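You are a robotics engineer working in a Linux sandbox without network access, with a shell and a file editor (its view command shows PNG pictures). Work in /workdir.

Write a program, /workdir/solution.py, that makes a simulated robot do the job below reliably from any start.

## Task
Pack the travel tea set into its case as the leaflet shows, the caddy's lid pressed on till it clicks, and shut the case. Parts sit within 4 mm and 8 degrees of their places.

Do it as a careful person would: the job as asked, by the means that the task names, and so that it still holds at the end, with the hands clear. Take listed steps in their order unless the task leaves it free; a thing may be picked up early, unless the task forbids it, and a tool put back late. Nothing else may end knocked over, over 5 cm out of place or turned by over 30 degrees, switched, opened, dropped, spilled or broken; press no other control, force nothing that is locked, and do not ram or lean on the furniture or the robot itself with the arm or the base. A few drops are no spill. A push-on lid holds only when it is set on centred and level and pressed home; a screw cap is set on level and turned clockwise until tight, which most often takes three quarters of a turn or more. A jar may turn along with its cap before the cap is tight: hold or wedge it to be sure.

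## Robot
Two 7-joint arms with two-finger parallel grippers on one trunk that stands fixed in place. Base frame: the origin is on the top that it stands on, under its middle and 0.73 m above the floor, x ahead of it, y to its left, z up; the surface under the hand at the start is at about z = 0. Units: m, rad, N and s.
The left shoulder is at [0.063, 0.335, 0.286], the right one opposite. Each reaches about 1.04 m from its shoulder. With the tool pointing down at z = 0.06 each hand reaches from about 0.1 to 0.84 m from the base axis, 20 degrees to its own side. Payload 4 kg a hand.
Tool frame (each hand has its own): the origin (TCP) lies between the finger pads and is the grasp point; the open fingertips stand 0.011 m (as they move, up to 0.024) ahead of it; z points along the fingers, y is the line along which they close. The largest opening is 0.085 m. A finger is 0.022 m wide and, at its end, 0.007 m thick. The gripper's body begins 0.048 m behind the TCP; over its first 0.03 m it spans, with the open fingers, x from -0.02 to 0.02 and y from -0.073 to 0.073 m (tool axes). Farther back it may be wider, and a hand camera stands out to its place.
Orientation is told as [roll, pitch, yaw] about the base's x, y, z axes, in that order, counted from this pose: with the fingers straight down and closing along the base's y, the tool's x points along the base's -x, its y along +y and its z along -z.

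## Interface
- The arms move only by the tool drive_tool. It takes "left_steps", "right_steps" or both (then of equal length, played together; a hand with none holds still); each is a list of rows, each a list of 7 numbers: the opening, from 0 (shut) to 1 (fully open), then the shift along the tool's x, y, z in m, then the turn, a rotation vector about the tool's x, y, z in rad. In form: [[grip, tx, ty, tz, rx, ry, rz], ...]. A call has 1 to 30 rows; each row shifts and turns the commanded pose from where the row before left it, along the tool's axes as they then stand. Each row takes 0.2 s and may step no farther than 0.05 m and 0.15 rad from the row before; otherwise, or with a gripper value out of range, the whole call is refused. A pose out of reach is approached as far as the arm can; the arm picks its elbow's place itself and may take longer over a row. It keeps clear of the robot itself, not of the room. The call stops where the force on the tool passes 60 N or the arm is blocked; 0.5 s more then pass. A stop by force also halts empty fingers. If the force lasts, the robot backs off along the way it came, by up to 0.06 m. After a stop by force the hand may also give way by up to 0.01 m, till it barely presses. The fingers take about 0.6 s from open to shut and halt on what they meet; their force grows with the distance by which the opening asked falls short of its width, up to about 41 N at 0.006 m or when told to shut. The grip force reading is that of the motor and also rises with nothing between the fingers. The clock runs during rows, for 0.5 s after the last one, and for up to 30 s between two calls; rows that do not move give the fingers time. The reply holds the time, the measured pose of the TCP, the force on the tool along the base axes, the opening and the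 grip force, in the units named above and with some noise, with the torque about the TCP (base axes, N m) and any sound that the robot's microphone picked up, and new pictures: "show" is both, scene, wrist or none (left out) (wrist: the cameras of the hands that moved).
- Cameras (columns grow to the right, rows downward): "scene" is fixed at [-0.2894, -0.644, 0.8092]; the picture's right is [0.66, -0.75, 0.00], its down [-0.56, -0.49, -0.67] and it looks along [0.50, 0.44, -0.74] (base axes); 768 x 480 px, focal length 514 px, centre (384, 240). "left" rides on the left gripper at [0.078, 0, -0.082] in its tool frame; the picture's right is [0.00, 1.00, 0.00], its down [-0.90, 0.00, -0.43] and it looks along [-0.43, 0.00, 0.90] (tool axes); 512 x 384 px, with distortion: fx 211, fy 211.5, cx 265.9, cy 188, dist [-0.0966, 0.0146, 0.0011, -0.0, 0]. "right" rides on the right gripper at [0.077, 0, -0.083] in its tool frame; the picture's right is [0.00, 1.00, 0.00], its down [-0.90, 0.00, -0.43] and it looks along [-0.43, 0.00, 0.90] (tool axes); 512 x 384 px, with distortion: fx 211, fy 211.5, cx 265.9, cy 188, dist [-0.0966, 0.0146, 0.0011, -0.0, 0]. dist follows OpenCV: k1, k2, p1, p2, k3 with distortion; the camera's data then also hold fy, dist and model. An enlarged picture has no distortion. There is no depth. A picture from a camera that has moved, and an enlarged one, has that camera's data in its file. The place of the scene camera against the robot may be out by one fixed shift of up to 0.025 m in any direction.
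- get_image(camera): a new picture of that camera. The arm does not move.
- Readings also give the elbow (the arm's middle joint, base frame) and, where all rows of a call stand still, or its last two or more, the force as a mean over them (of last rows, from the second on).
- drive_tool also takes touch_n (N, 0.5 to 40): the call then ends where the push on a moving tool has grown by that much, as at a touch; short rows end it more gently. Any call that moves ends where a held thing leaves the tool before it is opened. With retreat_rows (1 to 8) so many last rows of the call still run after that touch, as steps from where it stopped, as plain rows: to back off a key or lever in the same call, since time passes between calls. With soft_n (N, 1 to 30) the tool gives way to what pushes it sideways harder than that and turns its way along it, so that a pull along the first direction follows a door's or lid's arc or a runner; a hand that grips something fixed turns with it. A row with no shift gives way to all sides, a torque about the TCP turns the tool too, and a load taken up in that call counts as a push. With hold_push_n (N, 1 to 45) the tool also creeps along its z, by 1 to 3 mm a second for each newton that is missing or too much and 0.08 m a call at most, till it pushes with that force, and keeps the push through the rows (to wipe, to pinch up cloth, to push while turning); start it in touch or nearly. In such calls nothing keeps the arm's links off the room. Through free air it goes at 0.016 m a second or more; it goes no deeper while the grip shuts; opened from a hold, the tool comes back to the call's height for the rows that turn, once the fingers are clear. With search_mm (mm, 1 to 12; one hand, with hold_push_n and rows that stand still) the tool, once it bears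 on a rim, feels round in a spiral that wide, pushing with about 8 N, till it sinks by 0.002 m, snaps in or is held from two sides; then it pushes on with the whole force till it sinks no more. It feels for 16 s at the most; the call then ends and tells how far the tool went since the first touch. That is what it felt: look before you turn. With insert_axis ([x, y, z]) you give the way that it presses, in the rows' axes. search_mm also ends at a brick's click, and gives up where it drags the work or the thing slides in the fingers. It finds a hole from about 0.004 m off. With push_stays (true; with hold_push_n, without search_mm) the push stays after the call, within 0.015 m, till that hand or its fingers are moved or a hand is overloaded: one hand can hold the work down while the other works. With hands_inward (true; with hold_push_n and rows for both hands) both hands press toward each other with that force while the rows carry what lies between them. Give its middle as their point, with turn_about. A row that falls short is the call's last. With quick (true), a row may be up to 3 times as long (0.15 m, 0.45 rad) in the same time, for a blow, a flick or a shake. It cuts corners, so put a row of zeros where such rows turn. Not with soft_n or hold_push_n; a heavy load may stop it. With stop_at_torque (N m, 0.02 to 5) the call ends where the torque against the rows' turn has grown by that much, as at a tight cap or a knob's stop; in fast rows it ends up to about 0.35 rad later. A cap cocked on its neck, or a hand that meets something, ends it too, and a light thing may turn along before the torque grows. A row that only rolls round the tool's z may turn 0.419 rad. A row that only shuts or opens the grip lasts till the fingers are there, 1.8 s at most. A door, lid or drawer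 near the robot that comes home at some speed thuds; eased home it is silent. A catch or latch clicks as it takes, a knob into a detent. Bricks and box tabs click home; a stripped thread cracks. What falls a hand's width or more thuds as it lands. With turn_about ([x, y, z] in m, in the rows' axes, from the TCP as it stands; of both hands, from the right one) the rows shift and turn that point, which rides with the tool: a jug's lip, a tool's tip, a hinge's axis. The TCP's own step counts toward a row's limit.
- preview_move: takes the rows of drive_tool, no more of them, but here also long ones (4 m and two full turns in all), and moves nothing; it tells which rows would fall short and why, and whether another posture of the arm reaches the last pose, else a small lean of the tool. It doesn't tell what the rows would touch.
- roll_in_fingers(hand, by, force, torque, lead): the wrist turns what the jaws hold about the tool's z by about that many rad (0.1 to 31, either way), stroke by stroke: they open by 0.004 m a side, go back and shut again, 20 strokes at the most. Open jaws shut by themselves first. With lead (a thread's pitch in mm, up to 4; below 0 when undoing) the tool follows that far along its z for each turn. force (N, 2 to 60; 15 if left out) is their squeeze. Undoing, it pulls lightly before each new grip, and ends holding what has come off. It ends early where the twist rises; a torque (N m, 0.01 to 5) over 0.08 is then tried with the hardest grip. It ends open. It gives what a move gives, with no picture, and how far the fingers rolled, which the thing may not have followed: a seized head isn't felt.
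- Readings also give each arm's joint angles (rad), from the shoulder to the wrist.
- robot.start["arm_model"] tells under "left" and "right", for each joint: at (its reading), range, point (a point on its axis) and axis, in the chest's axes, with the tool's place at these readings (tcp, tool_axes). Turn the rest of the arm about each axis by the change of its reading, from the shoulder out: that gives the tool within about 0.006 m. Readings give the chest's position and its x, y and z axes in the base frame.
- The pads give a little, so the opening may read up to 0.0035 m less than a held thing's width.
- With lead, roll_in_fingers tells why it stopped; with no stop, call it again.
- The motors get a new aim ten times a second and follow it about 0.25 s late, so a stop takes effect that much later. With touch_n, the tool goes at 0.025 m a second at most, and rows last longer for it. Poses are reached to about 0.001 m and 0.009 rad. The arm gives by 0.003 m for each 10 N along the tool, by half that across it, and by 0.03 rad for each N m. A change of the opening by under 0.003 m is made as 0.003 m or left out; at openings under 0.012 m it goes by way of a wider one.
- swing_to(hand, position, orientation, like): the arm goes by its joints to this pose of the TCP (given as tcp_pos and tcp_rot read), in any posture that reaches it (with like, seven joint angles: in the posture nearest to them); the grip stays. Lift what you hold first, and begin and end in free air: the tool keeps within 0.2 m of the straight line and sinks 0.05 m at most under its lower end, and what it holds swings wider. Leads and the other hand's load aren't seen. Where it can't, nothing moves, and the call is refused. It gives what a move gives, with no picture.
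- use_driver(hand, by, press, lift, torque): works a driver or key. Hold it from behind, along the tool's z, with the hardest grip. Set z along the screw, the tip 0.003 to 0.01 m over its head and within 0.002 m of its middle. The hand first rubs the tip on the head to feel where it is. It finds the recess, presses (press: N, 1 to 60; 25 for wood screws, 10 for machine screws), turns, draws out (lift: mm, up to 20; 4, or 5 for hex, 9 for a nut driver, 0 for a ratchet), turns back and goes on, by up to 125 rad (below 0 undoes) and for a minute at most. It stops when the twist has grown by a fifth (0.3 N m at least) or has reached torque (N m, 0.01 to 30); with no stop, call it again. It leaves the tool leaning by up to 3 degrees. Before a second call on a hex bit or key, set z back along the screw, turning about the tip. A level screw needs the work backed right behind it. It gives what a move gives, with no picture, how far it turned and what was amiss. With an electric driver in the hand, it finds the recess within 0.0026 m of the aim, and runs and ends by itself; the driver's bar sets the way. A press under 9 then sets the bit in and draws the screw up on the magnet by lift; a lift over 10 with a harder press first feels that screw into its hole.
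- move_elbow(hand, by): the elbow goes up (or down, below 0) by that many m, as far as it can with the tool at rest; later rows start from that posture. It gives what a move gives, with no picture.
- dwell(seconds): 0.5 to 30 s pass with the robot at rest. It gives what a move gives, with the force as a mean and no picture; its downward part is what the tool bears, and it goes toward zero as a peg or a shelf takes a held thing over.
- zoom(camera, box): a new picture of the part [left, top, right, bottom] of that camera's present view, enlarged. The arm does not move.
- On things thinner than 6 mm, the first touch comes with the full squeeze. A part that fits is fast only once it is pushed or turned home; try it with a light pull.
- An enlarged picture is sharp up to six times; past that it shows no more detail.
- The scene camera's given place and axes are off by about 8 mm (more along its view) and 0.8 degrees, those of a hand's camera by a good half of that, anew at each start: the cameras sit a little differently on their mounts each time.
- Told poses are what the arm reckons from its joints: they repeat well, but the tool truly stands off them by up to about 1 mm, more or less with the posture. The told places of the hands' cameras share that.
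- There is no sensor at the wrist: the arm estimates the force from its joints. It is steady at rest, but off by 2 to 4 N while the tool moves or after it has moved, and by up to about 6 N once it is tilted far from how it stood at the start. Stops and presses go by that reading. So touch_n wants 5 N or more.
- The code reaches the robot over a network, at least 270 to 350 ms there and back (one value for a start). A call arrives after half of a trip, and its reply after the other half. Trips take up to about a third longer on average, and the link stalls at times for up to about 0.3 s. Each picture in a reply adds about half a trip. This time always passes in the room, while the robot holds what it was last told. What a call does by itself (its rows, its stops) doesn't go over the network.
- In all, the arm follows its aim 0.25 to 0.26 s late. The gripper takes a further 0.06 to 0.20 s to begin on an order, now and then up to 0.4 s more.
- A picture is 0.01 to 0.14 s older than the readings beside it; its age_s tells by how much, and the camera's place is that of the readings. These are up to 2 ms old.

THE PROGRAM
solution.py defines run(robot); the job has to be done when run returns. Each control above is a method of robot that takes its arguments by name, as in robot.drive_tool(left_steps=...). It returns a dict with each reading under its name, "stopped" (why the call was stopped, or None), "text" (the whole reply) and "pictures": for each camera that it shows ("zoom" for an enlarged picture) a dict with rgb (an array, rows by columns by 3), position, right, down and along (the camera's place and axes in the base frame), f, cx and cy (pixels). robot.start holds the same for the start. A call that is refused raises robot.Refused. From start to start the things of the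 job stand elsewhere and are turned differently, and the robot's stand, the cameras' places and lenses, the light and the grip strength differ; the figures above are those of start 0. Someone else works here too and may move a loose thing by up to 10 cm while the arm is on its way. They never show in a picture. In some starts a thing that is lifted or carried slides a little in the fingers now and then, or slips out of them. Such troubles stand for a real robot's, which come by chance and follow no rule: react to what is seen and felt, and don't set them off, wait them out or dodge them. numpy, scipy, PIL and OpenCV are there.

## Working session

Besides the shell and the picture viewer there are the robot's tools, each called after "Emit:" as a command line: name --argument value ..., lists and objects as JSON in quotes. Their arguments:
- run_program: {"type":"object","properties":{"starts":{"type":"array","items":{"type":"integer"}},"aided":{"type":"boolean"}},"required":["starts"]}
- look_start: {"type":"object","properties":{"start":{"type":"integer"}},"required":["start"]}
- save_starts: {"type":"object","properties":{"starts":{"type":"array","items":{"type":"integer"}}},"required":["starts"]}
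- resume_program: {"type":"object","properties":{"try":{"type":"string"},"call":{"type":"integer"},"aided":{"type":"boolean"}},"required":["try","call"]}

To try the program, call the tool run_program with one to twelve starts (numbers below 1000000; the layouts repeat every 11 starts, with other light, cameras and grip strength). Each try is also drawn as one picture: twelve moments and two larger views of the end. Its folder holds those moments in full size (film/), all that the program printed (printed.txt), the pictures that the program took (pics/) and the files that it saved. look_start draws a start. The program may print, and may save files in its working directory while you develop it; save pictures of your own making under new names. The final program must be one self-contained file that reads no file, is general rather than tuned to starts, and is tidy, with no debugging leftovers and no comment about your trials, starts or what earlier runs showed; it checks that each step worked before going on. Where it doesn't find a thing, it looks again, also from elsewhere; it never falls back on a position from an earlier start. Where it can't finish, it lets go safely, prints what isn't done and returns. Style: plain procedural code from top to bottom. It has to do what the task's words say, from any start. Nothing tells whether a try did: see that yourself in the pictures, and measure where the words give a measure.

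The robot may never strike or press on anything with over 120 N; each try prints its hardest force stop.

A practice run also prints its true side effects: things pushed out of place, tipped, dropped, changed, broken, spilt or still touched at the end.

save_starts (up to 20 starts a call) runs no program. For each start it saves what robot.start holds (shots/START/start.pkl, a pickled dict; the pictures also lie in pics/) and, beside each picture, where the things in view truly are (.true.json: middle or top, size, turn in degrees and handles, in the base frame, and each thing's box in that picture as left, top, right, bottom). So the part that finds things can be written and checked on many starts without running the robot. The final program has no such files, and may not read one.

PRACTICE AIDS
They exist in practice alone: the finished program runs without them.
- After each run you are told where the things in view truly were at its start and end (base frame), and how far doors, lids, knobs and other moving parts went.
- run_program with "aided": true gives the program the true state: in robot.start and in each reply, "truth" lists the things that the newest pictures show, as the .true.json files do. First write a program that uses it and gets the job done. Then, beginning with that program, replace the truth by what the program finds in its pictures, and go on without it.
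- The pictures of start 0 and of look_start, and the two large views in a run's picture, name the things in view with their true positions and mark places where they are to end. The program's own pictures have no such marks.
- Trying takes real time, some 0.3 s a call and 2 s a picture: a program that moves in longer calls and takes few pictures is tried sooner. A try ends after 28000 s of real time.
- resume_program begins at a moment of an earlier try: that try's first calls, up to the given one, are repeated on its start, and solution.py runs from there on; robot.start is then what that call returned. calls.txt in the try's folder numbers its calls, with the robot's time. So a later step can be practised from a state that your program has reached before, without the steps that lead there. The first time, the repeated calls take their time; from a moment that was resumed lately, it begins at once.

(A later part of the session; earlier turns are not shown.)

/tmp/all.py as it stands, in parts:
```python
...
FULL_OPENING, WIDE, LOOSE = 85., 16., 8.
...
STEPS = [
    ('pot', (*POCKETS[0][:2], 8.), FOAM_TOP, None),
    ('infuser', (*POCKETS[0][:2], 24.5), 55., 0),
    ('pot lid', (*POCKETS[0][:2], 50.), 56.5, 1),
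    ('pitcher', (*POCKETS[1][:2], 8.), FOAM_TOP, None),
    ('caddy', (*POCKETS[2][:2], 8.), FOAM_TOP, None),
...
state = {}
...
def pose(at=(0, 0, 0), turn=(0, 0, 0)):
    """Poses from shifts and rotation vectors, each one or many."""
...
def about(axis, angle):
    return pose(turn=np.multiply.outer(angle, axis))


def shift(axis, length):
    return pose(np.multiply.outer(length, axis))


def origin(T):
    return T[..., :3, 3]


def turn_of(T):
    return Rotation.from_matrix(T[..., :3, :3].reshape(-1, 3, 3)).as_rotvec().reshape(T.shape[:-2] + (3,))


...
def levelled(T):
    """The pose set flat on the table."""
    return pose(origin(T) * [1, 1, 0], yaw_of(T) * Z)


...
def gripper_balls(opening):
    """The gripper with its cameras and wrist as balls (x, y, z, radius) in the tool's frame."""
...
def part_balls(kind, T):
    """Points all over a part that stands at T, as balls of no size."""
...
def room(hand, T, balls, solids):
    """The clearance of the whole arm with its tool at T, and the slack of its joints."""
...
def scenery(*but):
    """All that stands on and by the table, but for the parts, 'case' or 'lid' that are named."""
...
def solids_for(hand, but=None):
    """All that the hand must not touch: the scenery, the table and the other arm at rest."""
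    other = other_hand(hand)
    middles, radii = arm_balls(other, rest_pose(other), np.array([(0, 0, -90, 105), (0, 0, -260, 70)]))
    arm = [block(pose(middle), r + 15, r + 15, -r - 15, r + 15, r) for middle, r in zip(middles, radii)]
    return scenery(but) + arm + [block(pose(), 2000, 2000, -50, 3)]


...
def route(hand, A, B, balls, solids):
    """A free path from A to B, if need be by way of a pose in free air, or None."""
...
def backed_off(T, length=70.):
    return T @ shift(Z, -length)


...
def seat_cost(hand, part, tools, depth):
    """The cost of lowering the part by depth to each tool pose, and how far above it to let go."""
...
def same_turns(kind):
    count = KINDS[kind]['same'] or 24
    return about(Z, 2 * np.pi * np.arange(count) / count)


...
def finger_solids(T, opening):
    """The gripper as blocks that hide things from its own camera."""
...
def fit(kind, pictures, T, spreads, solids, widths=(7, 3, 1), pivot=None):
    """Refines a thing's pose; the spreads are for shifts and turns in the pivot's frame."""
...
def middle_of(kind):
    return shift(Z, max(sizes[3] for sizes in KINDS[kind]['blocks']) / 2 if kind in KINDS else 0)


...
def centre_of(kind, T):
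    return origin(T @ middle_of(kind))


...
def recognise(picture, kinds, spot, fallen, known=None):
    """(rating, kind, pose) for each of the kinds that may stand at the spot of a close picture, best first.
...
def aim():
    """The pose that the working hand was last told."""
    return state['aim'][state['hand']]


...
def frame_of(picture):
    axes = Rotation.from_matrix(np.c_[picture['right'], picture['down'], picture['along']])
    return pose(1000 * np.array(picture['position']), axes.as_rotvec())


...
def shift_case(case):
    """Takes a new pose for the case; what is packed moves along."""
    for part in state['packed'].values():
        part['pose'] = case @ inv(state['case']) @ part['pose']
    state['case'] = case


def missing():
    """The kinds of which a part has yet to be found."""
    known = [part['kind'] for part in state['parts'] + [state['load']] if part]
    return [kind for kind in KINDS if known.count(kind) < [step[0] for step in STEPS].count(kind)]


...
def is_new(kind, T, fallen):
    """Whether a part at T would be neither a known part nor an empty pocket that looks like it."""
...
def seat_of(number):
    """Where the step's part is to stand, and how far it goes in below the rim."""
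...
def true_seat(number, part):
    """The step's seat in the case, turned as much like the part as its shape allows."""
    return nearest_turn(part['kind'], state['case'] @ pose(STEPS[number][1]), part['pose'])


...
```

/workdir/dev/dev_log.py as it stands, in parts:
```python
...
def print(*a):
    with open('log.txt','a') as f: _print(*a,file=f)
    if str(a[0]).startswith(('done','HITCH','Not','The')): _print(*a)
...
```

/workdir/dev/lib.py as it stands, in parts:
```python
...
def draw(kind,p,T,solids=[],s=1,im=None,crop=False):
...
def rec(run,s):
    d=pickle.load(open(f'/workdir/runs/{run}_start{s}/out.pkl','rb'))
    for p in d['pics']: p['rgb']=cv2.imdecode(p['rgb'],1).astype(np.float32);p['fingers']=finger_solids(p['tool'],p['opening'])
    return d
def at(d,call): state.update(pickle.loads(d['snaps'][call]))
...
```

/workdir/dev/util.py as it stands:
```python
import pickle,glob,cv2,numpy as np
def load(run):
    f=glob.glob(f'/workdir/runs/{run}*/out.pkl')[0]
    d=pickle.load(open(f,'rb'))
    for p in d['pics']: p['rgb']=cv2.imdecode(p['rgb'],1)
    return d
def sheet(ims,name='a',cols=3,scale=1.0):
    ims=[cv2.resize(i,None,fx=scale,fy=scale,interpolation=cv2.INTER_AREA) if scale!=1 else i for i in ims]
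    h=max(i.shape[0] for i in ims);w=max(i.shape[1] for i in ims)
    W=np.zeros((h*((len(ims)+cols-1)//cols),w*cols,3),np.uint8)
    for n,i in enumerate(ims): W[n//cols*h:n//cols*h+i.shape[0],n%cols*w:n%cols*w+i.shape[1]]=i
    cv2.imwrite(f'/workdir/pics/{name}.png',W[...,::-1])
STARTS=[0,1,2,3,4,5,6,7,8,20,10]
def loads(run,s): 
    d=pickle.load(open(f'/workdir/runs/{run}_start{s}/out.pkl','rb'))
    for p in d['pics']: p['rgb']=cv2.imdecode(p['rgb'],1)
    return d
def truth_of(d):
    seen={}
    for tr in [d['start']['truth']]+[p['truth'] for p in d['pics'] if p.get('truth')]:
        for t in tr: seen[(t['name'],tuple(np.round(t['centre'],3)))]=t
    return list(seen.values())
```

```bash
cd /workdir/runs; cat /tmp/a.txt | awk '{print}' | grep -v "lid 0$" | head -30; wc -l /tmp/a.txt; grep -c relay /tmp/a.txt; ls 028_start100/pics | sed -n '1,6p'; cat 028_start100/pics/$(ls 028_start100/pics | grep json | sed -n 20p) | head -c 900; echo; grep zoom 028_start100/calls.txt | awk '{printf "%s@%d ", $1,$2}' | cut -c1-1500; grep -n -B6 -A14 HITCH 029_start100/log.txt | cut -c1-170
```

```text
74 [433. -41.] 166 233 260 lid 1
114 [ 498. -211.] 80 233 210 lid 1
126 [ 233. -237.] -72 233 110 lid 2
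150 /tmp/a.txt
11
000_left.json
000_left.png
000_right.json
000_right.png
000_scene.json
000_scene.png
{"position": [0.3649, 0.1295, 0.4847], "right": [0.0209, -0.9996, 0.0202], "down": [-0.8857, -0.0093, 0.4641], "along": [-0.4637, -0.0276, -0.8855], "f": 1251.1, "cx": 268.9, "cy": 332.3, "age_s": 0.072}
11@30 12@37 13@42 20@55 21@60 26@73 28@79 31@87 34@93 36@97 47@120 49@126 52@134 55@141 57@146 59@150 60@153 61@154 62@156 63@158 64@160 65@163 66@166 67@168 69@173 70@174 71@176 72@178 79@193 80@197 81@199 82@200 83@201 84@203 85@204 90@216 93@223 99@233 100@246 103@254 106@261 111@271 112@272 122@286 128@301 131@306 137@316 138@317 148@331 151@337 154@341 159@349 160@350 170@362 177@378 180@383 184@389 186@393 193@405 196@410 203@428 204@429 206@432 207@433 217@446 222@458 225@463 231@474 232@475 242@489 246@496 248@498 251@503 257@514 258@515 268@534 279@551 282@557 285@563 290@572 291@573 301@586 305@595 308@600 314@611 315@612 325@626 329@636 332@641 338@655 339@656 349@670 353@679 356@684 362@698 363@699 373@712 375@717 376@723 377@725 378@727 379@733 382@740 383@743 384@746 388@758 389@764 390@766 391@767 392@769 393@770 395@774 396@779 399@791 402@799 403@806 404@807 405@812 406@813 407@814 408@819 409@825 416@841 417@845 418@850 420@858 421@864 422@866 423@870 425@877 426@882 427@886 429@891 438@915 439@922 440@924 441@925 443@930 444@938 445@945 446@953 447@955 453@969 454@977 455@982 459@994 460@996 461@1000 465@1010 466@1017 468@1025 469@1029 470@1033 483@1065 484@1070 492@1093 493@1101 494@1102 497@1110 498@1116 502@1127 503@1134 504@1139 508@1155 509@1159 513@1172 514@1179 516@1184 517@1190 518@1193 521@1201 522@1204 526@1216 527@1223 531@1235 532@1241 535@1256 536@1263 537@1265 538@1273 539@1274 540@1276 541@1277 542@1285 543@1286 544@1288 545@1290 546@1291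 549
41-   measure infuser #135 pic [44] [-0.9 -0.3 -0.2] [-0.   0.4  0. ] score 0.97 shown 0.73
42-SEATED infuser [-0.7 -0.3 -0.2] [-0.   0.4  0. ]
43-FETCH pot lid left 1.8 9 8
44-   again pot lid #138 pic [45] [ 0.2 -0.6 -0.6] [-0.6 -0.7 -0. ] score 0.90 shown 1.00
45-   measure pot lid #141 pic [46] [0.9 2.3 0.3] [0.7 0.9 0. ] score 0.09 shown 0.80
46-Hitch: the pot lid could not be gripped
47:HITCH #142 the pot lid could not be gripped
48-VIEW left [278. 156. 326.] [280. 120.  30.] 63 ['pot lid']
49-   found? pot lid #145 pic [48] [286.7  67.2  -0.8] [-0.1  2.1  0.5] score 0.84 shown 0.79
50-FETCH pot lid left 1.6 2 0
51-   again pot lid #147 pic [49] [ 0.6 -0.5  0.6] [ 0.1 -2.  -0. ] score 0.90 shown 1.00
52-   measure pot lid #150 pic [50] [0.1 0.1 0.5] [ 0.  -0.2  0. ] score 0.93 shown 0.75
53-   load pot lid #155 pic [51] [ 0.2 -0.4  0.7] [-0.1  0.2 -0.4] score 0.94 shown 1.00
54-   case case #156 pic [51, 52] [ 0.  -0.3 -0.5] [-0.2  0.  -0. ] score 0.85 shown 0.50
55-   measure infuser #156 pic [51] [-0.4  0.1 -0. ] [-0. -0. -0.] score 0.94 shown 0.31
56-LOWER #162 pot lid drop 0.0 left 0.7 False [ 0.4 -0.1  0.7] [-0.3 -0.8 -0.9]
57-   measure pot lid #166 pic [53] [0.1 0.5 0.2] [0.2 0.  0. ] score 0.85 shown 1.00
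58-SEATED pot lid [0.1 0.4 0.2] [ 0.2  0.  -0. ]
59-UNWIND #169 1.02 8 [ 0.06 -0.09  0.96  1.79  0.08  1.41  0.04] [-0.96 -0.03  0.    1.76  0.    1.41  0.12]
60-SWUNG TO (np.float64(0.7730023283587205), np.float64(0.005555444062994744)) [-0.83 -0.04  0.13  1.77  0.    1.4   0.13] [-0.96 -0.03  0.    1.76  0.    1.41  0.12]
61-FETCH pitcher right 17.0 40 40
```

```bash
cd /workdir/dev; cat > pv.py <<'E'
# pv.py RUN START call call ... -> sheet of that run's zoom pictures
import sys,glob,cv2,numpy as np
from util import sheet
run,s=sys.argv[1:3];d=f'/workdir/runs/{run}_start{s}'
zc=[int(l.split()[0]) for l in open(d+'/calls.txt') if 'zoom' in l];fs=sorted(f for f in glob.glob(d+'/pics/*.png') if '/000_' not in f)
ims=[]
for c in map(int,sys.argv[3:]):
    im=cv2.imread(fs[zc.index(c)])[...,::-1];im=(255*(im/255)**0.7).astype(np.uint8).copy();cv2.putText(im,str(c),(4,20),0,0.7,(255,255,0),2);ims.append(cv2.resize(im,(448,336)))
sheet(ims,'a',3);print(len(zc),len(fs),[fs[zc.index(int(c))].split('/')[-1] for c in sys.argv[3:]])
E
python pv.py 028 100 356 362 363 373 375 376 377 378 379; sed -n '357,381p' ../runs/028_start100/calls.txt | tr '\n' ';'
```

```text
300 300 ['402_zoom.png', '409_zoom.png', '410_zoom.png', '420_zoom.png', '422_zoom.png', '423_zoom.png', '424_zoom.png', '425_zoom.png', '427_zoom.png']
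357 686.7 s drive_tool;358 687.9 s drive_tool;359 689.8 s drive_tool;360 693.7 s drive_tool;361 697.9 s drive_tool;362 698.2 s zoom;363 699.2 s zoom;364 700.5 s drive_tool;365 701.5 s drive_tool;366 702.6 s drive_tool;367 703.6 s drive_tool;368 704.6 s drive_tool;369 707.4 s drive_tool;370 708.6 s drive_tool;371 710.5 s drive_tool;372 712.5 s drive_tool;373 712.8 s zoom;374 717.4 s drive_tool;375 717.7 s zoom;376 723.8 s zoom;377 725.6 s zoom;378 727.2 s zoom;379 733.2 s zoom;380 738.2 s drive_tool;381 739.7 s move_elbow;
```

View /workdir/pics/a.png

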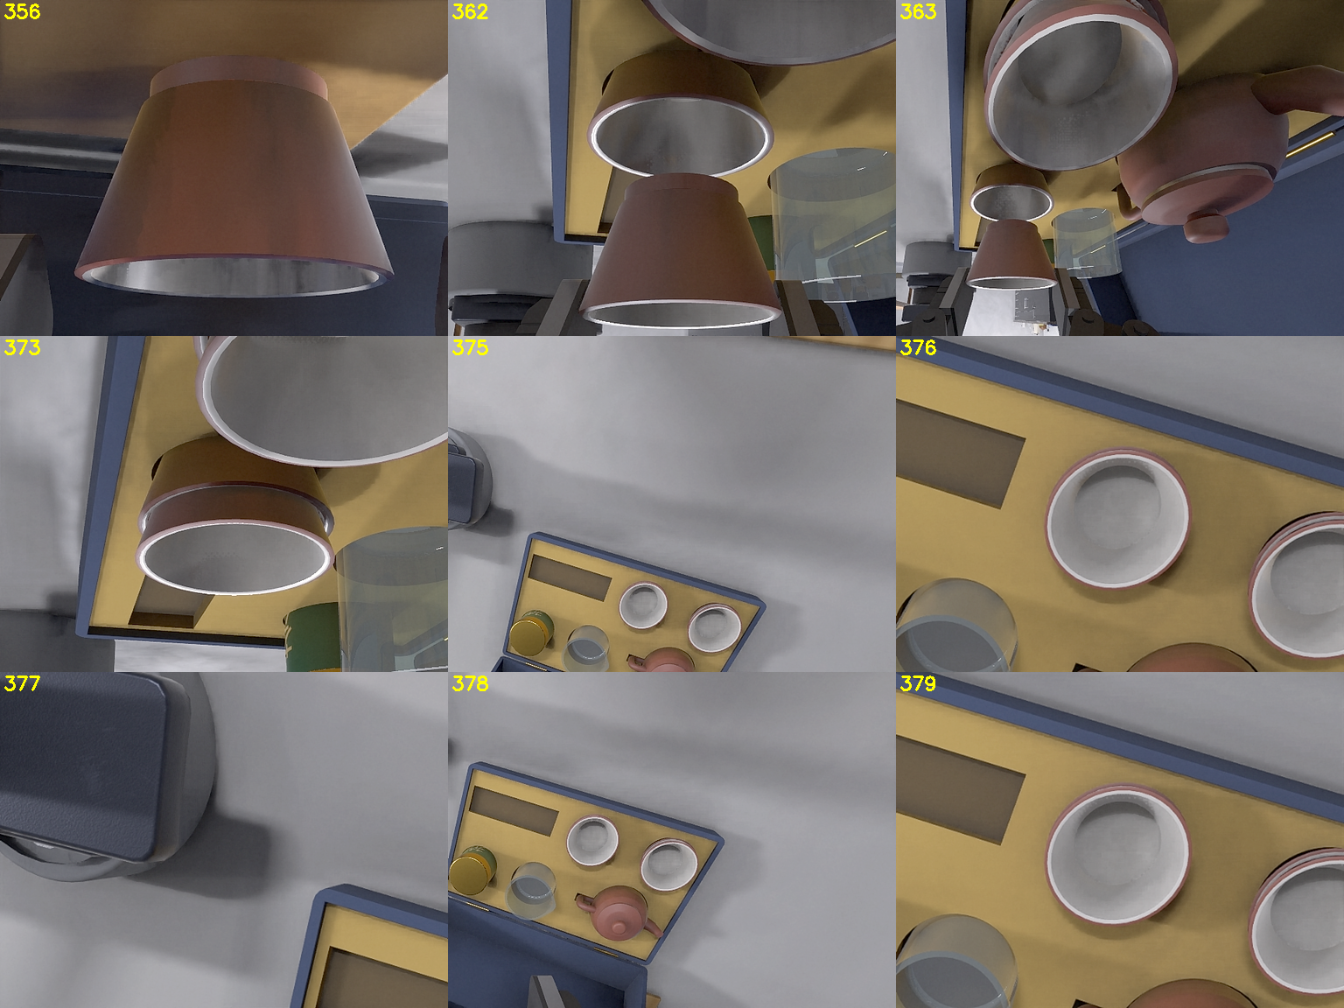

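```bash
cd /workdir/dev; cat >> lib.py <<'E'
def raw(run,s,c,hand,opening=58):
    import json
    d=f'/workdir/runs/{run}_start{s}'
    zc=[int(l.split()[0]) for l in open(d+'/calls.txt') if 'zoom' in l];fs=sorted(f for f in glob.glob(d+'/pics/*.png') if '/000_' not in f)
    f=fs[zc.index(c)];j=json.load(open(f[:-3]+'json'));eye=frame_of(j);tool=eye@inv(state['mount'][hand])
    return dict(eye=eye,hand=hand,f=j['f'],centre=np.array([j['cx'],j['cy']]),rgb=cv2.imread(f)[...,::-1].astype(np.float32),fingers=finger_solids(tool,opening),tool=tool)
E
cat > t40.py <<'E'
from lib import *
d=rec('029',100)
ns=[n for n in d['notes'] if n['what']=='measure' and n['kind']=='cup']
state.update(pickle.loads(ns[-1]['state']));print(len(state['packed']),state['hand'],state['case'][:3,3])
ims=[]
p=raw('028',100,373,'right');part=state['packed'][9]
c0=state['case'].copy()
case,sc,sh=fit('case',[raw('028',100,362,'right',50),raw('028',100,363,'right',50)],levelled(c0),(4,4,1,.003,.003,.02),scenery('case'));print(origin(inv(c0)@case),sc,sh)
shift_case(case)
for k in range(8):
    part['pose']=true_seat(9,part)@about(Z,k*.37);T0=part['pose']
    T,score,shown=fit('cup',[p],T0,(1.5,1.5,2,.03,.03,.05),scenery(part),(7,3,1),T0@middle_of('cup'))
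    print(origin(inv(T0)@T),np.degrees(turn_of(inv(T0)@T)),score,shown)
    if k<2: ims.append(draw('cup',p,T,scenery(part)))
sheet(ims,'a',2)
E
python t40.py; grep "measure cup" -A1 ../runs/029_start*/log.txt ../runs/027_start*/log.txt | grep -B1 SEATED | grep measure | awk '{print $(NF-2), $NF}' | sort -n | head -12 | tr '\n' ';'
```

```text
11 right [ 235.65 -111.74    0.01]
[-5.    0.49  1.98] 0.5521650106655926 0.45147679324894513
[ 0.61  3.96 -0.79] [-0.25 -0.16  0.2 ] 0.7745519815105488 0.625
[ 1.98  3.41 -0.78] [-0.31 -0.02  0.  ] 0.7733767074372285 0.624
[ 3.67  0.97 -0.7 ] [-0.33  0.17 -0.18] 0.7676424546442858 0.6201550387596899
[ 2.75 -2.92 -0.82] [-0.05  0.39  0.15] 0.7797961001677244 0.6229508196721312
[-2.59 -3.09 -0.81] [ 0.27 -0.05  0.17] 0.7624396660886362 0.6230769230769231
[-2.04  3.32 -0.75] [-0.08 -0.34 -0.08] 0.7662845936152577 0.625
[ 3.94 -0.28 -0.77] [-0.13  0.26  0.01] 0.7597509465427955 0.6307692307692307
[-3.59 -1.88 -0.84] [ 0.34 -0.11  0.21] 0.7677756177459986 0.6171875
0.66 0.82;0.70 0.82;0.75 0.66;0.76 0.72;0.77 0.66;0.78 1.00;0.79 0.68;0.79 1.00;0.80 0.65;0.80 0.67;0.81 0.65;0.81 0.65;
```

View /workdir/pics/a.png

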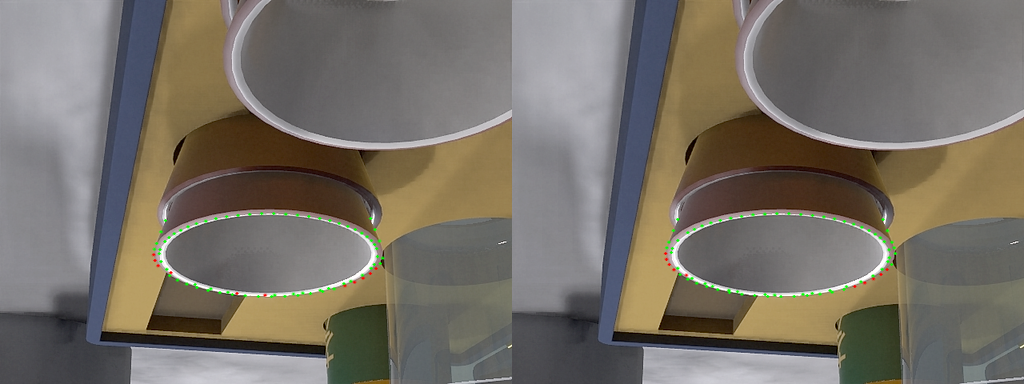

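```bash
cd /workdir/dev; grep -h "case case" ../runs/029_start100/log.txt | tail -6; cat > t40.py <<'E'
from lib import *
d=rec('029',100)
ns=[n for n in d['notes'] if n['what']=='case']
state.update(pickle.loads(ns[9]['state']));print(len(state['packed']),state['hand'],state['case'][:3,3])
ps=[raw('028',100,362,'right',50),raw('028',100,363,'right',50)]
c0=state['case'].copy();state['load']=None
case,sc,sh=fit('case',ps,levelled(c0),(4,4,1,.003,.003,.02),scenery('case'));print(origin(inv(c0)@case),sc,sh)
sheet([draw('case',p,T,scenery('case'),1.4) for T in (c0,case) for p in ps],'a',2)
E
python t40.py; cat ../runs/02[79]_start*/log.txt | grep "case case" | awk '{print $(NF-2), $NF}' | sort -n | head -12 | tr '\n' ';'
```

```text
   case case #307 pic [81, 82] [ 0.1 -0.  -0.5] [ 0.  -0.1 -0. ] score 0.92 shown 0.54
   case case #331 pic [86, 87] [ 0.3  0.  -0.1] [ 0.  -0.2 -0.2] score 0.91 shown 0.76
   case case #355 pic [91, 92] [-0.1  0.6  6.4] [0.1 0.1 0.1] score 0.83 shown 0.31
   case case #358 pic [93, 94] [-0.  -0.6 -6. ] [-0.3  0.1 -0. ] score 0.86 shown 0.30
   case case #382 pic [98, 99] [ 0.2  0.3 -0.5] [0.1 0.  0.2] score 0.87 shown 0.26
   case case #394 pic [101] [-0.1 -0.3 -0.2] [-0.1 -0.1  0. ] score 0.80 shown 0.88
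9 right [ 235.68 -111.77    0.24]
[ 1.06  0.21 -0.19] 0.4736272874303497 0.5374149659863946
0.56 0.30;0.62 0.23;0.65 0.26;0.67 0.39;0.69 0.20;0.72 0.24;0.73 0.23;0.74 0.22;0.74 0.93;0.75 0.26;0.75 0.86;0.75 0.89;
```

View /workdir/pics/a.png

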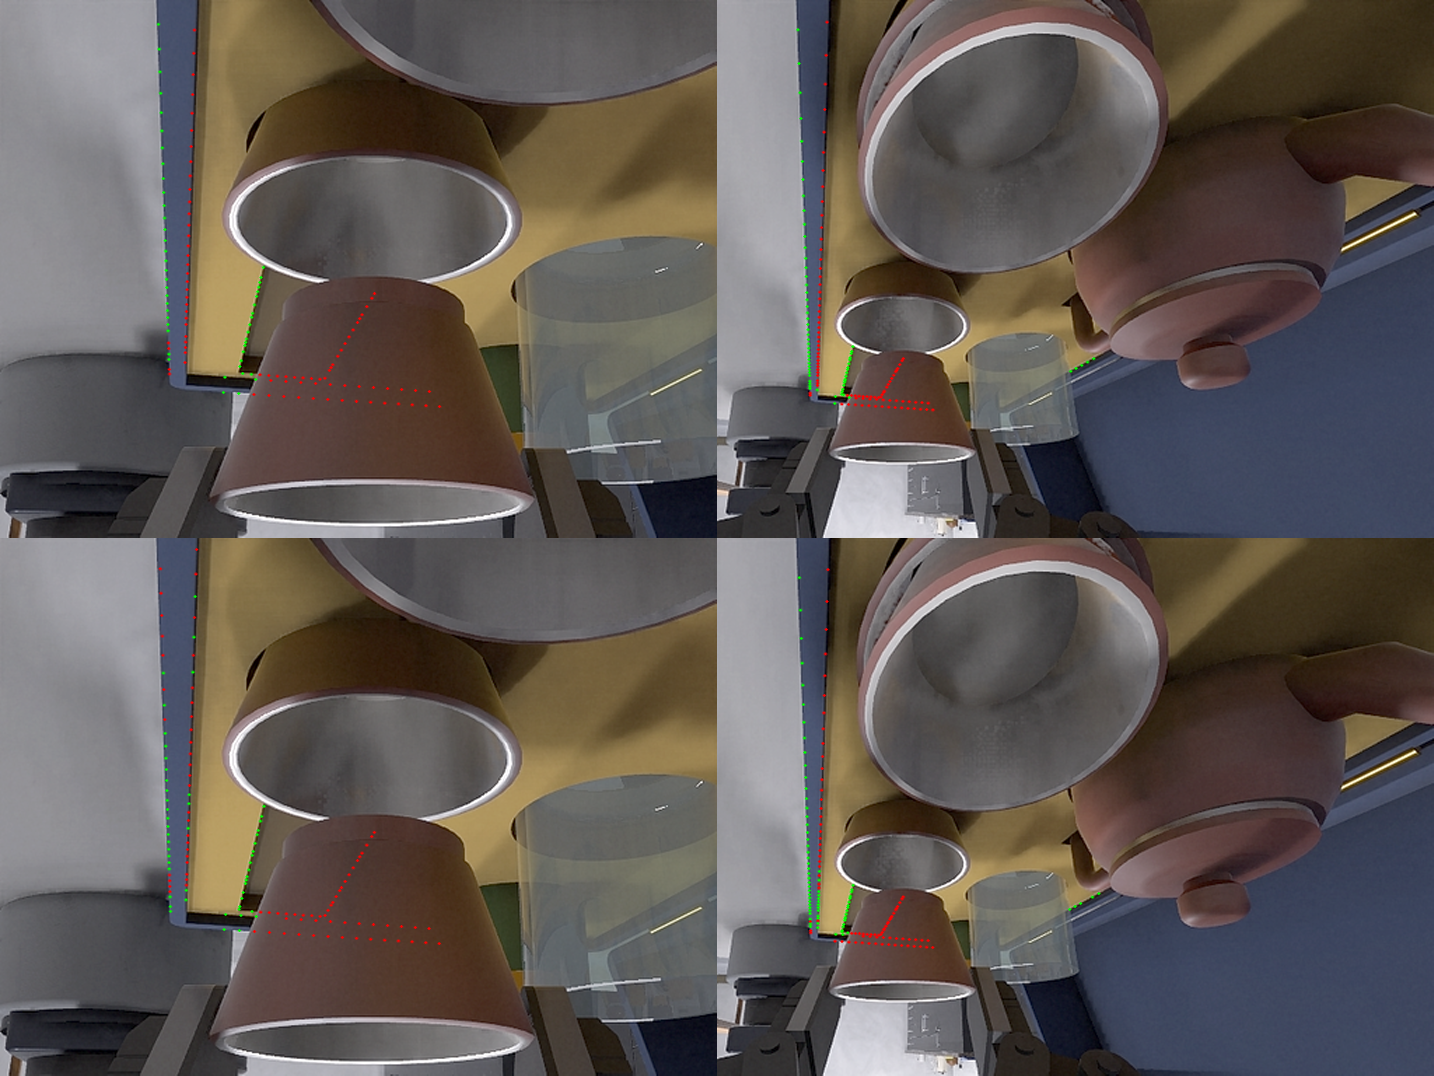

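```bash
cd /workdir/dev; cat > t40.py <<'E'
from lib import *
d=rec('029',100)
ns=[n for n in d['notes'] if n['what']=='case']
state.update(pickle.loads(ns[9]['state']));state['load']=None;state['missed']=(None,True)
print(missing())
for c in (376,379):
  for h in ('right',):
    p=raw('028',100,c,h);spot=centre_of('cup',state['case']@pose(STEPS[9][1]))
    for r,k,T in recognise(p,['cup'],spot,True): print(c,r,origin(inv(state['case'])@T),is_new(k,T,True))
    T0=state['case']@pose(STEPS[9][1]);T,s,sh=fit('cup',[p],T0,(1.5,1.5,2,.03,.03,.05),scenery(),(7,3,1),T0@middle_of('cup'));print(origin(inv(T0)@T),s,sh)
E
python t40.py; grep -n -A70 "FETCH scoop" ../runs/029_start110/log.txt | cut -c1-150 | head -90
```

```text
['cup']
376 0.42034729891048217 [-14.57 -41.97  17.46] True
[-0.33 -0.23  0.16] 0.8942009883269396 0.8222222222222222
379 0.42946277625146617 [-14.56 -41.91  17.37] True
[-0.31 -0.22  0.14] 0.9076361466350378 0.8222222222222222
140:FETCH scoop right 10.1 47 40
141-   again scoop #395 pic [97] [ 4.7 -2.6 -1. ] [ 0.2 -0.6  0.2] score 0.75 shown 1.00
142-   measure scoop #398 pic [98] [-0.2  0.1  0.5] [ 0.3  0.  -0.1] score 0.82 shown 1.00
143-   load scoop #402 pic [99] [ 0.1  0.2 -0.3] [-0.1 -0.3 -0.1] score 0.79 shown 1.00
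144-ASIDE 7.8 [ 228.18 -429.72    8.32] 0.0 39.77420367030938
145-   load scoop #404 pic [100] [-0.6  0.1  0.3] [-0.2  0.1 -0. ] score 0.84 shown 1.00
146:FETCH scoop left 7.3 24 24
147-OFF 3.188478919606696 0.006059785017520885 [ 0.38  0.19  0.03  1.96 -0.07  0.77  0.25]
148-   again scoop #417 pic [101] [-1.5 -1.3  1.3] [-2.4 -1.1 -0. ] score 0.80 shown 1.00
149-   measure scoop #420 pic [102] [-0.1  0.6 -0.2] [ 2.7  0.5 -0. ] score 0.80 shown 1.00
150-   load scoop #424 pic [103] [ 0.2 -0.9  0.1] [ 0.  -1.  -1.2] score 0.79 shown 1.00
151-OFF 3.1839243806158635 0.005161489285255994 [ 1.15  1.12 -0.36  0.92  0.18  0.75  0.49]
152-ASIDE 6.8 [ 228.18 -429.72    8.32] 0.0 24.54705991546672
153-   load scoop #427 pic [104] [-0.1  0.1 -0.5] [1.3 0.6 0.1] score 0.79 shown 1.00
154:FETCH scoop left 6.4 24 24
155-   again scoop #434 pic [105] [ 0.2 -0.6  0.2] [-2.5 -0.9 -0.3] score 0.83 shown 1.00
156-   measure scoop #437 pic [106] [-0.2  0.4 -0.4] [ 2.1 -0.1 -0.1] score 0.82 shown 1.00
157-   load scoop #441 pic [107] [-0.3 -0.3 -0.5] [ 1.3 -0.6  0.1] score 0.81 shown 1.00
158-ASIDE 6.7 [ 228.64 -430.17    9.52] 0.0 25.39955532591791
159-   load scoop #443 pic [108] [ 0.4  0.1 -0.1] [0.5 0.3 0. ] score 0.80 shown 1.00
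160:FETCH scoop left 6.4 24 24
161-   again scoop #450 pic [109] [ 0.1 -0.7 -0.5] [-2.7 -1.3 -0.2] score 0.82 shown 1.00
162-   measure scoop #453 pic [110] [-0.2  0.4 -0.4] [ 1.8  0.1 -0.1] score 0.83 shown 1.00
163-   load scoop #457 pic [111] [-0.2 -0.3 -0.7] [ 1.4 -0.7 -0. ] score 0.80 shown 1.00
164-ASIDE 6.6 [ 228.64 -430.17    9.52] 0.0 25.107413834790282
165-   load scoop #459 pic [112] [ 0.5 -0.2  0.1] [-1.  -0.2 -0.3] score 0.78 shown 1.00
166:FETCH scoop left 6.3 24 24
167-   again scoop #466 pic [113] [-0.1 -0.2 -1.1] [-2.3 -1.3  0.2] score 0.83 shown 1.00
168-   measure scoop #469 pic [114] [-0.2  0.2 -0.6] [ 1.6  0.3 -0.1] score 0.80 shown 1.00
169-   load scoop #473 pic [115] [-0.4 -0.  -0.6] [ 1.1 -0.8 -0. ] score 0.82 shown 1.00
170-ASIDE 6.6 [ 228.64 -430.17    9.52] 0.0 24.99888587084497
171-   load scoop #475 pic [116] [ 0.8 -0.5  1. ] [ 0.8  0.8 -0. ] score 0.79 shown 1.00
172:FETCH scoop left 6.4 24 24
173-   again scoop #482 pic [117] [ 0.3  0.2 -0.1] [-2.1 -1.4 -0.2] score 0.82 shown 1.00
174-   measure scoop #485 pic [118] [-0.2 -0.  -1. ] [ 1.4  0.1 -0.1] score 0.78 shown 1.00
175-   load scoop #489 pic [119] [-0.3 -0.2 -0.5] [ 1.4 -0.8  0.1] score 0.80 shown 1.00
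176-ASIDE 6.6 [ 228.64 -430.17    9.52] 0.0 25.22823217281931
177-   load scoop #491 pic [120] [0.4 0.3 0.4] [0.6 0.6 0.1] score 0.79 shown 1.00
178:FETCH scoop left 6.4 24 24
179-   again scoop #498 pic [121] [ 0.5  0.1 -0. ] [ 1.4 -0.7 -0.4] score 0.82 shown 1.00
180-   measure scoop #501 pic [122] [-0.5 -0.8 -0.4] [-2.3 -0.  -0. ] score 0.80 shown 1.00
181-   load scoop #506 pic [123] [-0.5  0.3  1.1] [-0.3 -0.2 -0.1] score 0.81 shown 1.00
182-   case case #507 pic [123, 124] [0.1 0.4 1.4] [ 0.  -0.1  0.2] score 0.62 shown 0.23
183-LOWER #513 scoop drop 2.0 left 0.9 False [-0.7 -0.   2.8] [-0.2  0.7  0.8]
184-   measure scoop #517 pic [125] [0.5 1.1 0.1] [-0.8 -0.5 -0. ] score 0.80 shown 1.00
185-SEATED scoop [0.5 1.2 0.1] [-0.8 -0.5 -0. ]
186-   case case #520 pic [126] [-1.2  1.  -1.7] [0.1 0.2 0. ] score 0.82 shown 0.87
187-   measure pot lid #521 pic [127] [-0.1 -1.   0.3] [ 0.4 -0.  -0.1] score 0.80 shown 1.00
188-SEATED pot lid [-0.1 -1.   0.3] [ 0.4 -0.   0. ]
189-   measure pitcher #522 pic [128] [ 0.5 -0.4 -0. ] [ 0.  -0.1 -0.2] score 0.85 shown 0.85
190-SEATED pitcher [ 0.4 -0.4 -0. ] [ 0.1 -0.1 -0.2]
191-   measure caddy lid #523 pic [129] [-0.6  0.2 -0.1] [1.  0.9 0.2] score 0.91 shown 1.00
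192-SEATED caddy lid [-0.5  0.  -0.1] [ 1.   0.9 -0. ]
193-   measure cup #524 pic [130] [-0.6  0.5  1. ] [-0.  -0.2 -0. ] score 0.93 shown 0.82
194-SEATED cup [-0.7  0.5  1. ] [-0.  -0.2  0. ]
195-   measure cup #525 pic [131] [-0.   0.6  1.1] [-0.4 -0.2 -0.1] score 0.90 shown 0.77
196-SEATED cup [-0.1  0.7  1.1] [-0.4 -0.2 -0. ]
197-   measure scoop #526 pic [132] [0.3 1.2 0.7] [-0.2 -0.5  0.1] score 0.75 shown 0.92
198-SEATED scoop [0.2 1.2 0.7] [-0.2 -0.5  0.1]
199-SWING left 21
200-   lid lid #529 pic [133] [ 1.4  0.5 -1.8] [-0.5  0.2  0.1] score 0.73 shown 1.00
201-SWUNG True [-1.   0.6  4.3] 0.0325 []
202-   lid lid #540 pic [134] [ 1.7 -2.8  2.3] [-1.7  0.  -0.2] score 0.81 shown 0.78
203-   lid lid #540 pic [134] [-1.2 -1.5  4.6] [0.2 0.2 0. ] score 0.55 shown 0.37
204-LID 2.9872770239375854
205-PRESS [ 0.3 -0.5 -1.5] [-0.1  0.2  4.5]               
206-PRESS [ 0.2 -0.5 -2. ] [-0.3  0.8  6. ]                
207-PRESS [-0.1 -0.5 -2.5] [-0.3  1.6  7.7]                 
208-PRESS [ 0.6 -0.4 -6.9] [-0.3 -0.1  3. ]                 click 
209-   lid lid #549 pic [135] [ 2.6 -2.1 -1. ] [ 0.7  0.  -0.3] score 0.78 shown 0.73
210-LID 0.5829359154197548
211-OFF 2.9178280825768663 0.0023890327330086726 [ 1.19  0.25  0.6   1.85 -0.17  1.19 -0.87]
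212-UNWIND #552 0.86 3 [ 0.77 -0.04  0.84  1.94  0.05  1.29 -0.53] [-0.09 -0.01  0.    1.92  0.02  1.29 -0.5 ]
213-SWUNG TO (np.float64(0.574671437057804), np.float64(0.0023618336469047626)) [ 0.26 -0.02  0.35  1.93  0.03  1.29 -0.5 ] [-0.09 -0.01  0.    1.92  
214-The tea set is packed and the case is shut.
215-done 11 None True t 1014.2 calls 556 pics 136
```

```bash
cd /workdir/dev; cat > t41.py <<'E'
from lib import *
import lib
d=rec('029',110)
for c in (440,456,472,488,504):
    at(d,c);load=state['load'];hand=state['hand']
    seat,depth=seat_of(10);tools=seat@same_turns('scoop')@inv(load['pose'])
    cost,drop=seat_cost(hand,load,tools,depth);print(c,hand,cost,drop)
    loose,solids=gripper_balls(26+LOOSE),solids_for(hand,load)
    balls=np.vstack([gripper_balls(26),part_balls('scoop',load['pose'])])
    for t,dr in zip(tools,drop):
        end=shift(Z,dr)@t
        print('   ',[np.round(room(hand,T,loose,solids),2).tolist() for T in (end,shift(Z,depth/2+8)@t,shift(Z,depth+16)@t,backed_off(end,30),backed_off(end))])
    for t,k in zip(tools,cost):
        if np.isfinite(k): print('  route',route(hand,aim(),shift(Z,depth+16)@t,balls,solids) is not None, room(hand,np.array([aim(),shift(Z,depth+16)@t]),balls,solids))
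E
python t41.py; grep -n -B8 -A12 HITCH ../runs/029_start110/log.txt | cut -c1-150;  grep -A12 "^#19[67] " ../runs/029_start110/texts.txt | cut -c1-220
```

```text
440 left [inf inf] [0. 0.]
    [[-10.21, -0.53], [-10.16, -0.54], [-16.07, -0.55], [-1.0, -0.68], [-1.0, -0.88]]
    [[1.49, 0.05], [3.32, 0.09], [3.32, 0.14], [9.3, 0.12], [19.0, 0.23]]
456 left [inf inf] [0. 0.]
    [[-11.46, -0.52], [-11.25, -0.52], [-17.3, -0.53], [-1.0, -0.66], [-1.0, -0.87]]
    [[2.77, 0.08], [3.66, 0.13], [3.66, 0.18], [9.55, 0.15], [19.08, 0.26]]
472 left [inf inf] [0. 0.]
    [[-10.92, -0.51], [-10.76, -0.51], [-16.75, -0.52], [-1.0, -0.65], [-1.0, -0.85]]
    [[1.92, 0.09], [2.81, 0.13], [2.81, 0.18], [8.54, 0.16], [17.88, 0.27]]
488 left [inf inf] [0. 0.]
    [[-12.05, -0.51], [-11.92, -0.52], [-16.28, -0.53], [-1.0, -0.66], [-1.0, -0.86]]
    [[2.04, 0.08], [3.92, 0.12], [3.92, 0.17], [9.8, 0.15], [19.33, 0.26]]
504 left [ inf 3.57] [1. 1.]
    [[-27.65, -0.49], [-27.49, -0.5], [-24.75, -0.51], [-1.0, -0.63], [-1.0, -0.84]]
    [[2.06, 0.17], [12.06, 0.21], [10.11, 0.25], [19.88, 0.24], [30.0, 0.35]]
  route True (array([17.61, 10.83]), array([0.62, 0.25]))
54-   measure pitcher #176 pic [54] [0.  0.3 0. ] [ 0.  -0.  -0.1] score 0.87 shown 1.00
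55-   load pitcher #180 pic [55] [ 0.   0.  -0.1] [-0.2  0.   0. ] score 0.88 shown 1.00
56-ASIDE 5.2 [ 317.27 -426.56    8.2 ] 0.0 8.034053551564995
57-   load pitcher #183 pic [56] [-0.  -0.7  0.3] [-0. -0. -0.] score 0.78 shown 1.00
58-FETCH pitcher right 2.6 24 24
59-   again pitcher #191 pic [57] [-0.1  0.1 -0.6] [-0.2 -0.1  0. ] score 0.88 shown 1.00
60-   measure pitcher #194 pic [58] [ 0.1 -0.3 -0. ] [ 0.  -0.  -0.1] score 0.91 shown 1.00
61-Hitch: a part slipped out of the fingers
62:HITCH #197 a part slipped out of the fingers
63-VIEW right [ 283. -449.  435.] [ 320. -440.   30.] 79 ['pitcher']
64-   measure cup #200 pic [59] [ 2.3  0.8 -0.4] [ 0.2 -0.3  0. ] score 0.63 shown 1.00
65-   measure caddy lid #200 pic [59] [ 2.9  2.4 -0.2] [-2.3 -1.  -0.5] score 0.85 shown 1.00
66-   measure caddy #200 pic [59] [2.7 2.2 0.2] [-0.1 -0.1  0.5] score 0.77 shown 1.00
67-   found? pitcher #201 pic [60] [ 325.4 -459.8    9. ] [ -0.1   0.1 106.9] score 0.82 shown 0.58
68-FETCH pitcher right 2.6 24 24
69-   again pitcher #204 pic [61] [-0.2  0.  -0.6] [-0.  -0.1  0.2] score 0.87 shown 1.00
70-   measure pitcher #207 pic [62] [ 0.2  0.1 -0.1] [ 0.1  0.  -0.1] score 0.89 shown 0.95
71-   load pitcher #213 pic [63] [-0.5  0.6  0.3] [0.  0.1 0.1] score 0.81 shown 1.00
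72-   case case #214 pic [63, 64] [ 0.4  0.3 -0.1] [ 0.1 -0.  -0. ] score 0.95 shown 0.52
73-LOWER #220 pitcher drop 0.0 left 0.6 False [-0.1  0.   0.6] [-0.2  2.3  2. ]
74-   measure pitcher #224 pic [65] [ 0.2 -0.2 -0.3] [-0.2 -0.   0.1] score 0.84 shown 0.84
#196 drive_tool {"right_steps": 2}
time_s: 396.0
right_tcp_pos: [0.3148, -0.4236, 0.0703]
right_tcp_rot: [0.004, -0.419, 1.838]
right_wrist_force: [-1.7, 0.7, -0.7]
right_moment: [-0.26, -0.11, -0.07]
right_opening: 0.0501
right_finger_force: 31.4
right_joint angles: [-0.176, 0.648, 0.653, 2.154, -0.698, 0.995, 0.044]
right_elbow: [0.3119, -0.381, 0.6189]
right joints allow a turn about the tool's z of: [3.84, -5.236]
#197 drive_tool {"right_steps": 3}
time_s: 397.7
right_tcp_pos: [0.3221, -0.4506, 0.1052]
right_tcp_rot: [0.002, -0.417, 1.836]
right_wrist_force: [0.0, -1.2, -0.1]
right_moment: [0.13, 0.14, 0.14]
right_opening: 0.0179
right_finger_force: 3.1
right_joint angles: [-0.192, 0.595, 0.7, 2.059, -0.607, 1.114, -0.016]
right_elbow: [0.294, -0.3829, 0.6319]
right joints allow a turn about the tool's z of: [3.665, -5.236]
stopped in row 3 (right hand): the held thing left the tool; the commanded pose is now the measured one
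#198 drive_tool {"right_steps": 17}
```

```bash
cd /workdir/dev; python - <<'E'
for s in (104,105,101):
    print(s,' '.join(l.split()[0]+{'zoom':'Z','drive_tool':'','swing_to':'S','move_elbow':'E'}[l.split()[3]] for l in open(f'/workdir/runs/028_start{s}/calls.txt') if 'zoom' in l and int(l.split()[0])>150))
E
python - <<'E'
import glob,cv2,numpy as np,sys
sys.path.insert(0,'/workdir/dev')
from util import sheet
d='/workdir/runs/028_start104'
zc=[int(l.split()[0]) for l in open(d+'/calls.txt') if 'zoom' in l];fs=sorted(f for f in glob.glob(d+'/pics/*.png') if '/000_' not in f)
ims=[]
for c,f in zip(zc,fs):
    if 150<c<330:
        im=cv2.imread(f)[...,::-1];im=cv2.resize((255*(im/255)**0.7).astype(np.uint8),(208,156),interpolation=cv2.INTER_AREA);cv2.putText(im,str(c),(4,16),0,0.5,(255,255,0),1);ims.append(im)
sheet(ims,'a',7)
E
```

```text
104 152Z 157Z 158Z 168Z 173Z 176Z 184Z 185Z 195Z 201Z 204Z 210Z 211Z 214Z 217Z 221Z 224Z 225Z 229Z 232Z 236Z 238Z 248Z 251Z 257Z 258Z 260Z 263Z 266Z 267Z 269Z 272Z 280Z 281Z 291Z 296Z 298Z 301Z 308Z 309Z 319Z 330Z 333Z 336Z 341Z 342Z 344Z 345Z 355Z 358Z 361Z 366Z 367Z 377Z 381Z 383Z 386Z 392Z 393Z 403Z 407Z 409Z 412Z 418Z 419Z 429Z 433Z 435Z 438Z 445Z 446Z 456Z 458Z 459Z 460Z 461Z 462Z 463Z 464Z 472Z 483Z 494Z
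105 152Z 153Z 163Z 168Z 171Z 179Z 180Z 190Z 195Z 198Z 204Z 205Z 215Z 219Z 222Z 228Z 229Z 239Z 251Z 254Z 257Z 262Z 263Z 273Z 279Z 282Z 288Z 289Z 299Z 306Z 309Z 315Z 316Z 326Z 331Z 334Z 340Z 341Z 351Z 355Z 357Z 358Z 363Z 366Z 376Z 377Z 387Z 396Z 397Z 398Z 399Z 400Z 401Z 402Z 410Z 421Z 428Z
101 153Z 156Z 161Z 162Z 172Z 179Z 182Z 185Z 186Z 188Z 191Z 199Z 200Z 210Z 214Z 217Z 223Z 224Z 238Z 242Z 245Z 251Z 252Z 262Z 274Z 278Z 281Z 287Z 288Z 298Z 301Z 304Z 309Z 310Z 320Z 324Z 327Z 333Z 334Z 344Z 348Z 351Z 357Z 358Z 368Z 373Z 376Z 383Z 384Z 394Z 396Z 397Z 398Z 399Z 400Z 401Z 402Z 407Z 418Z 429Z
```

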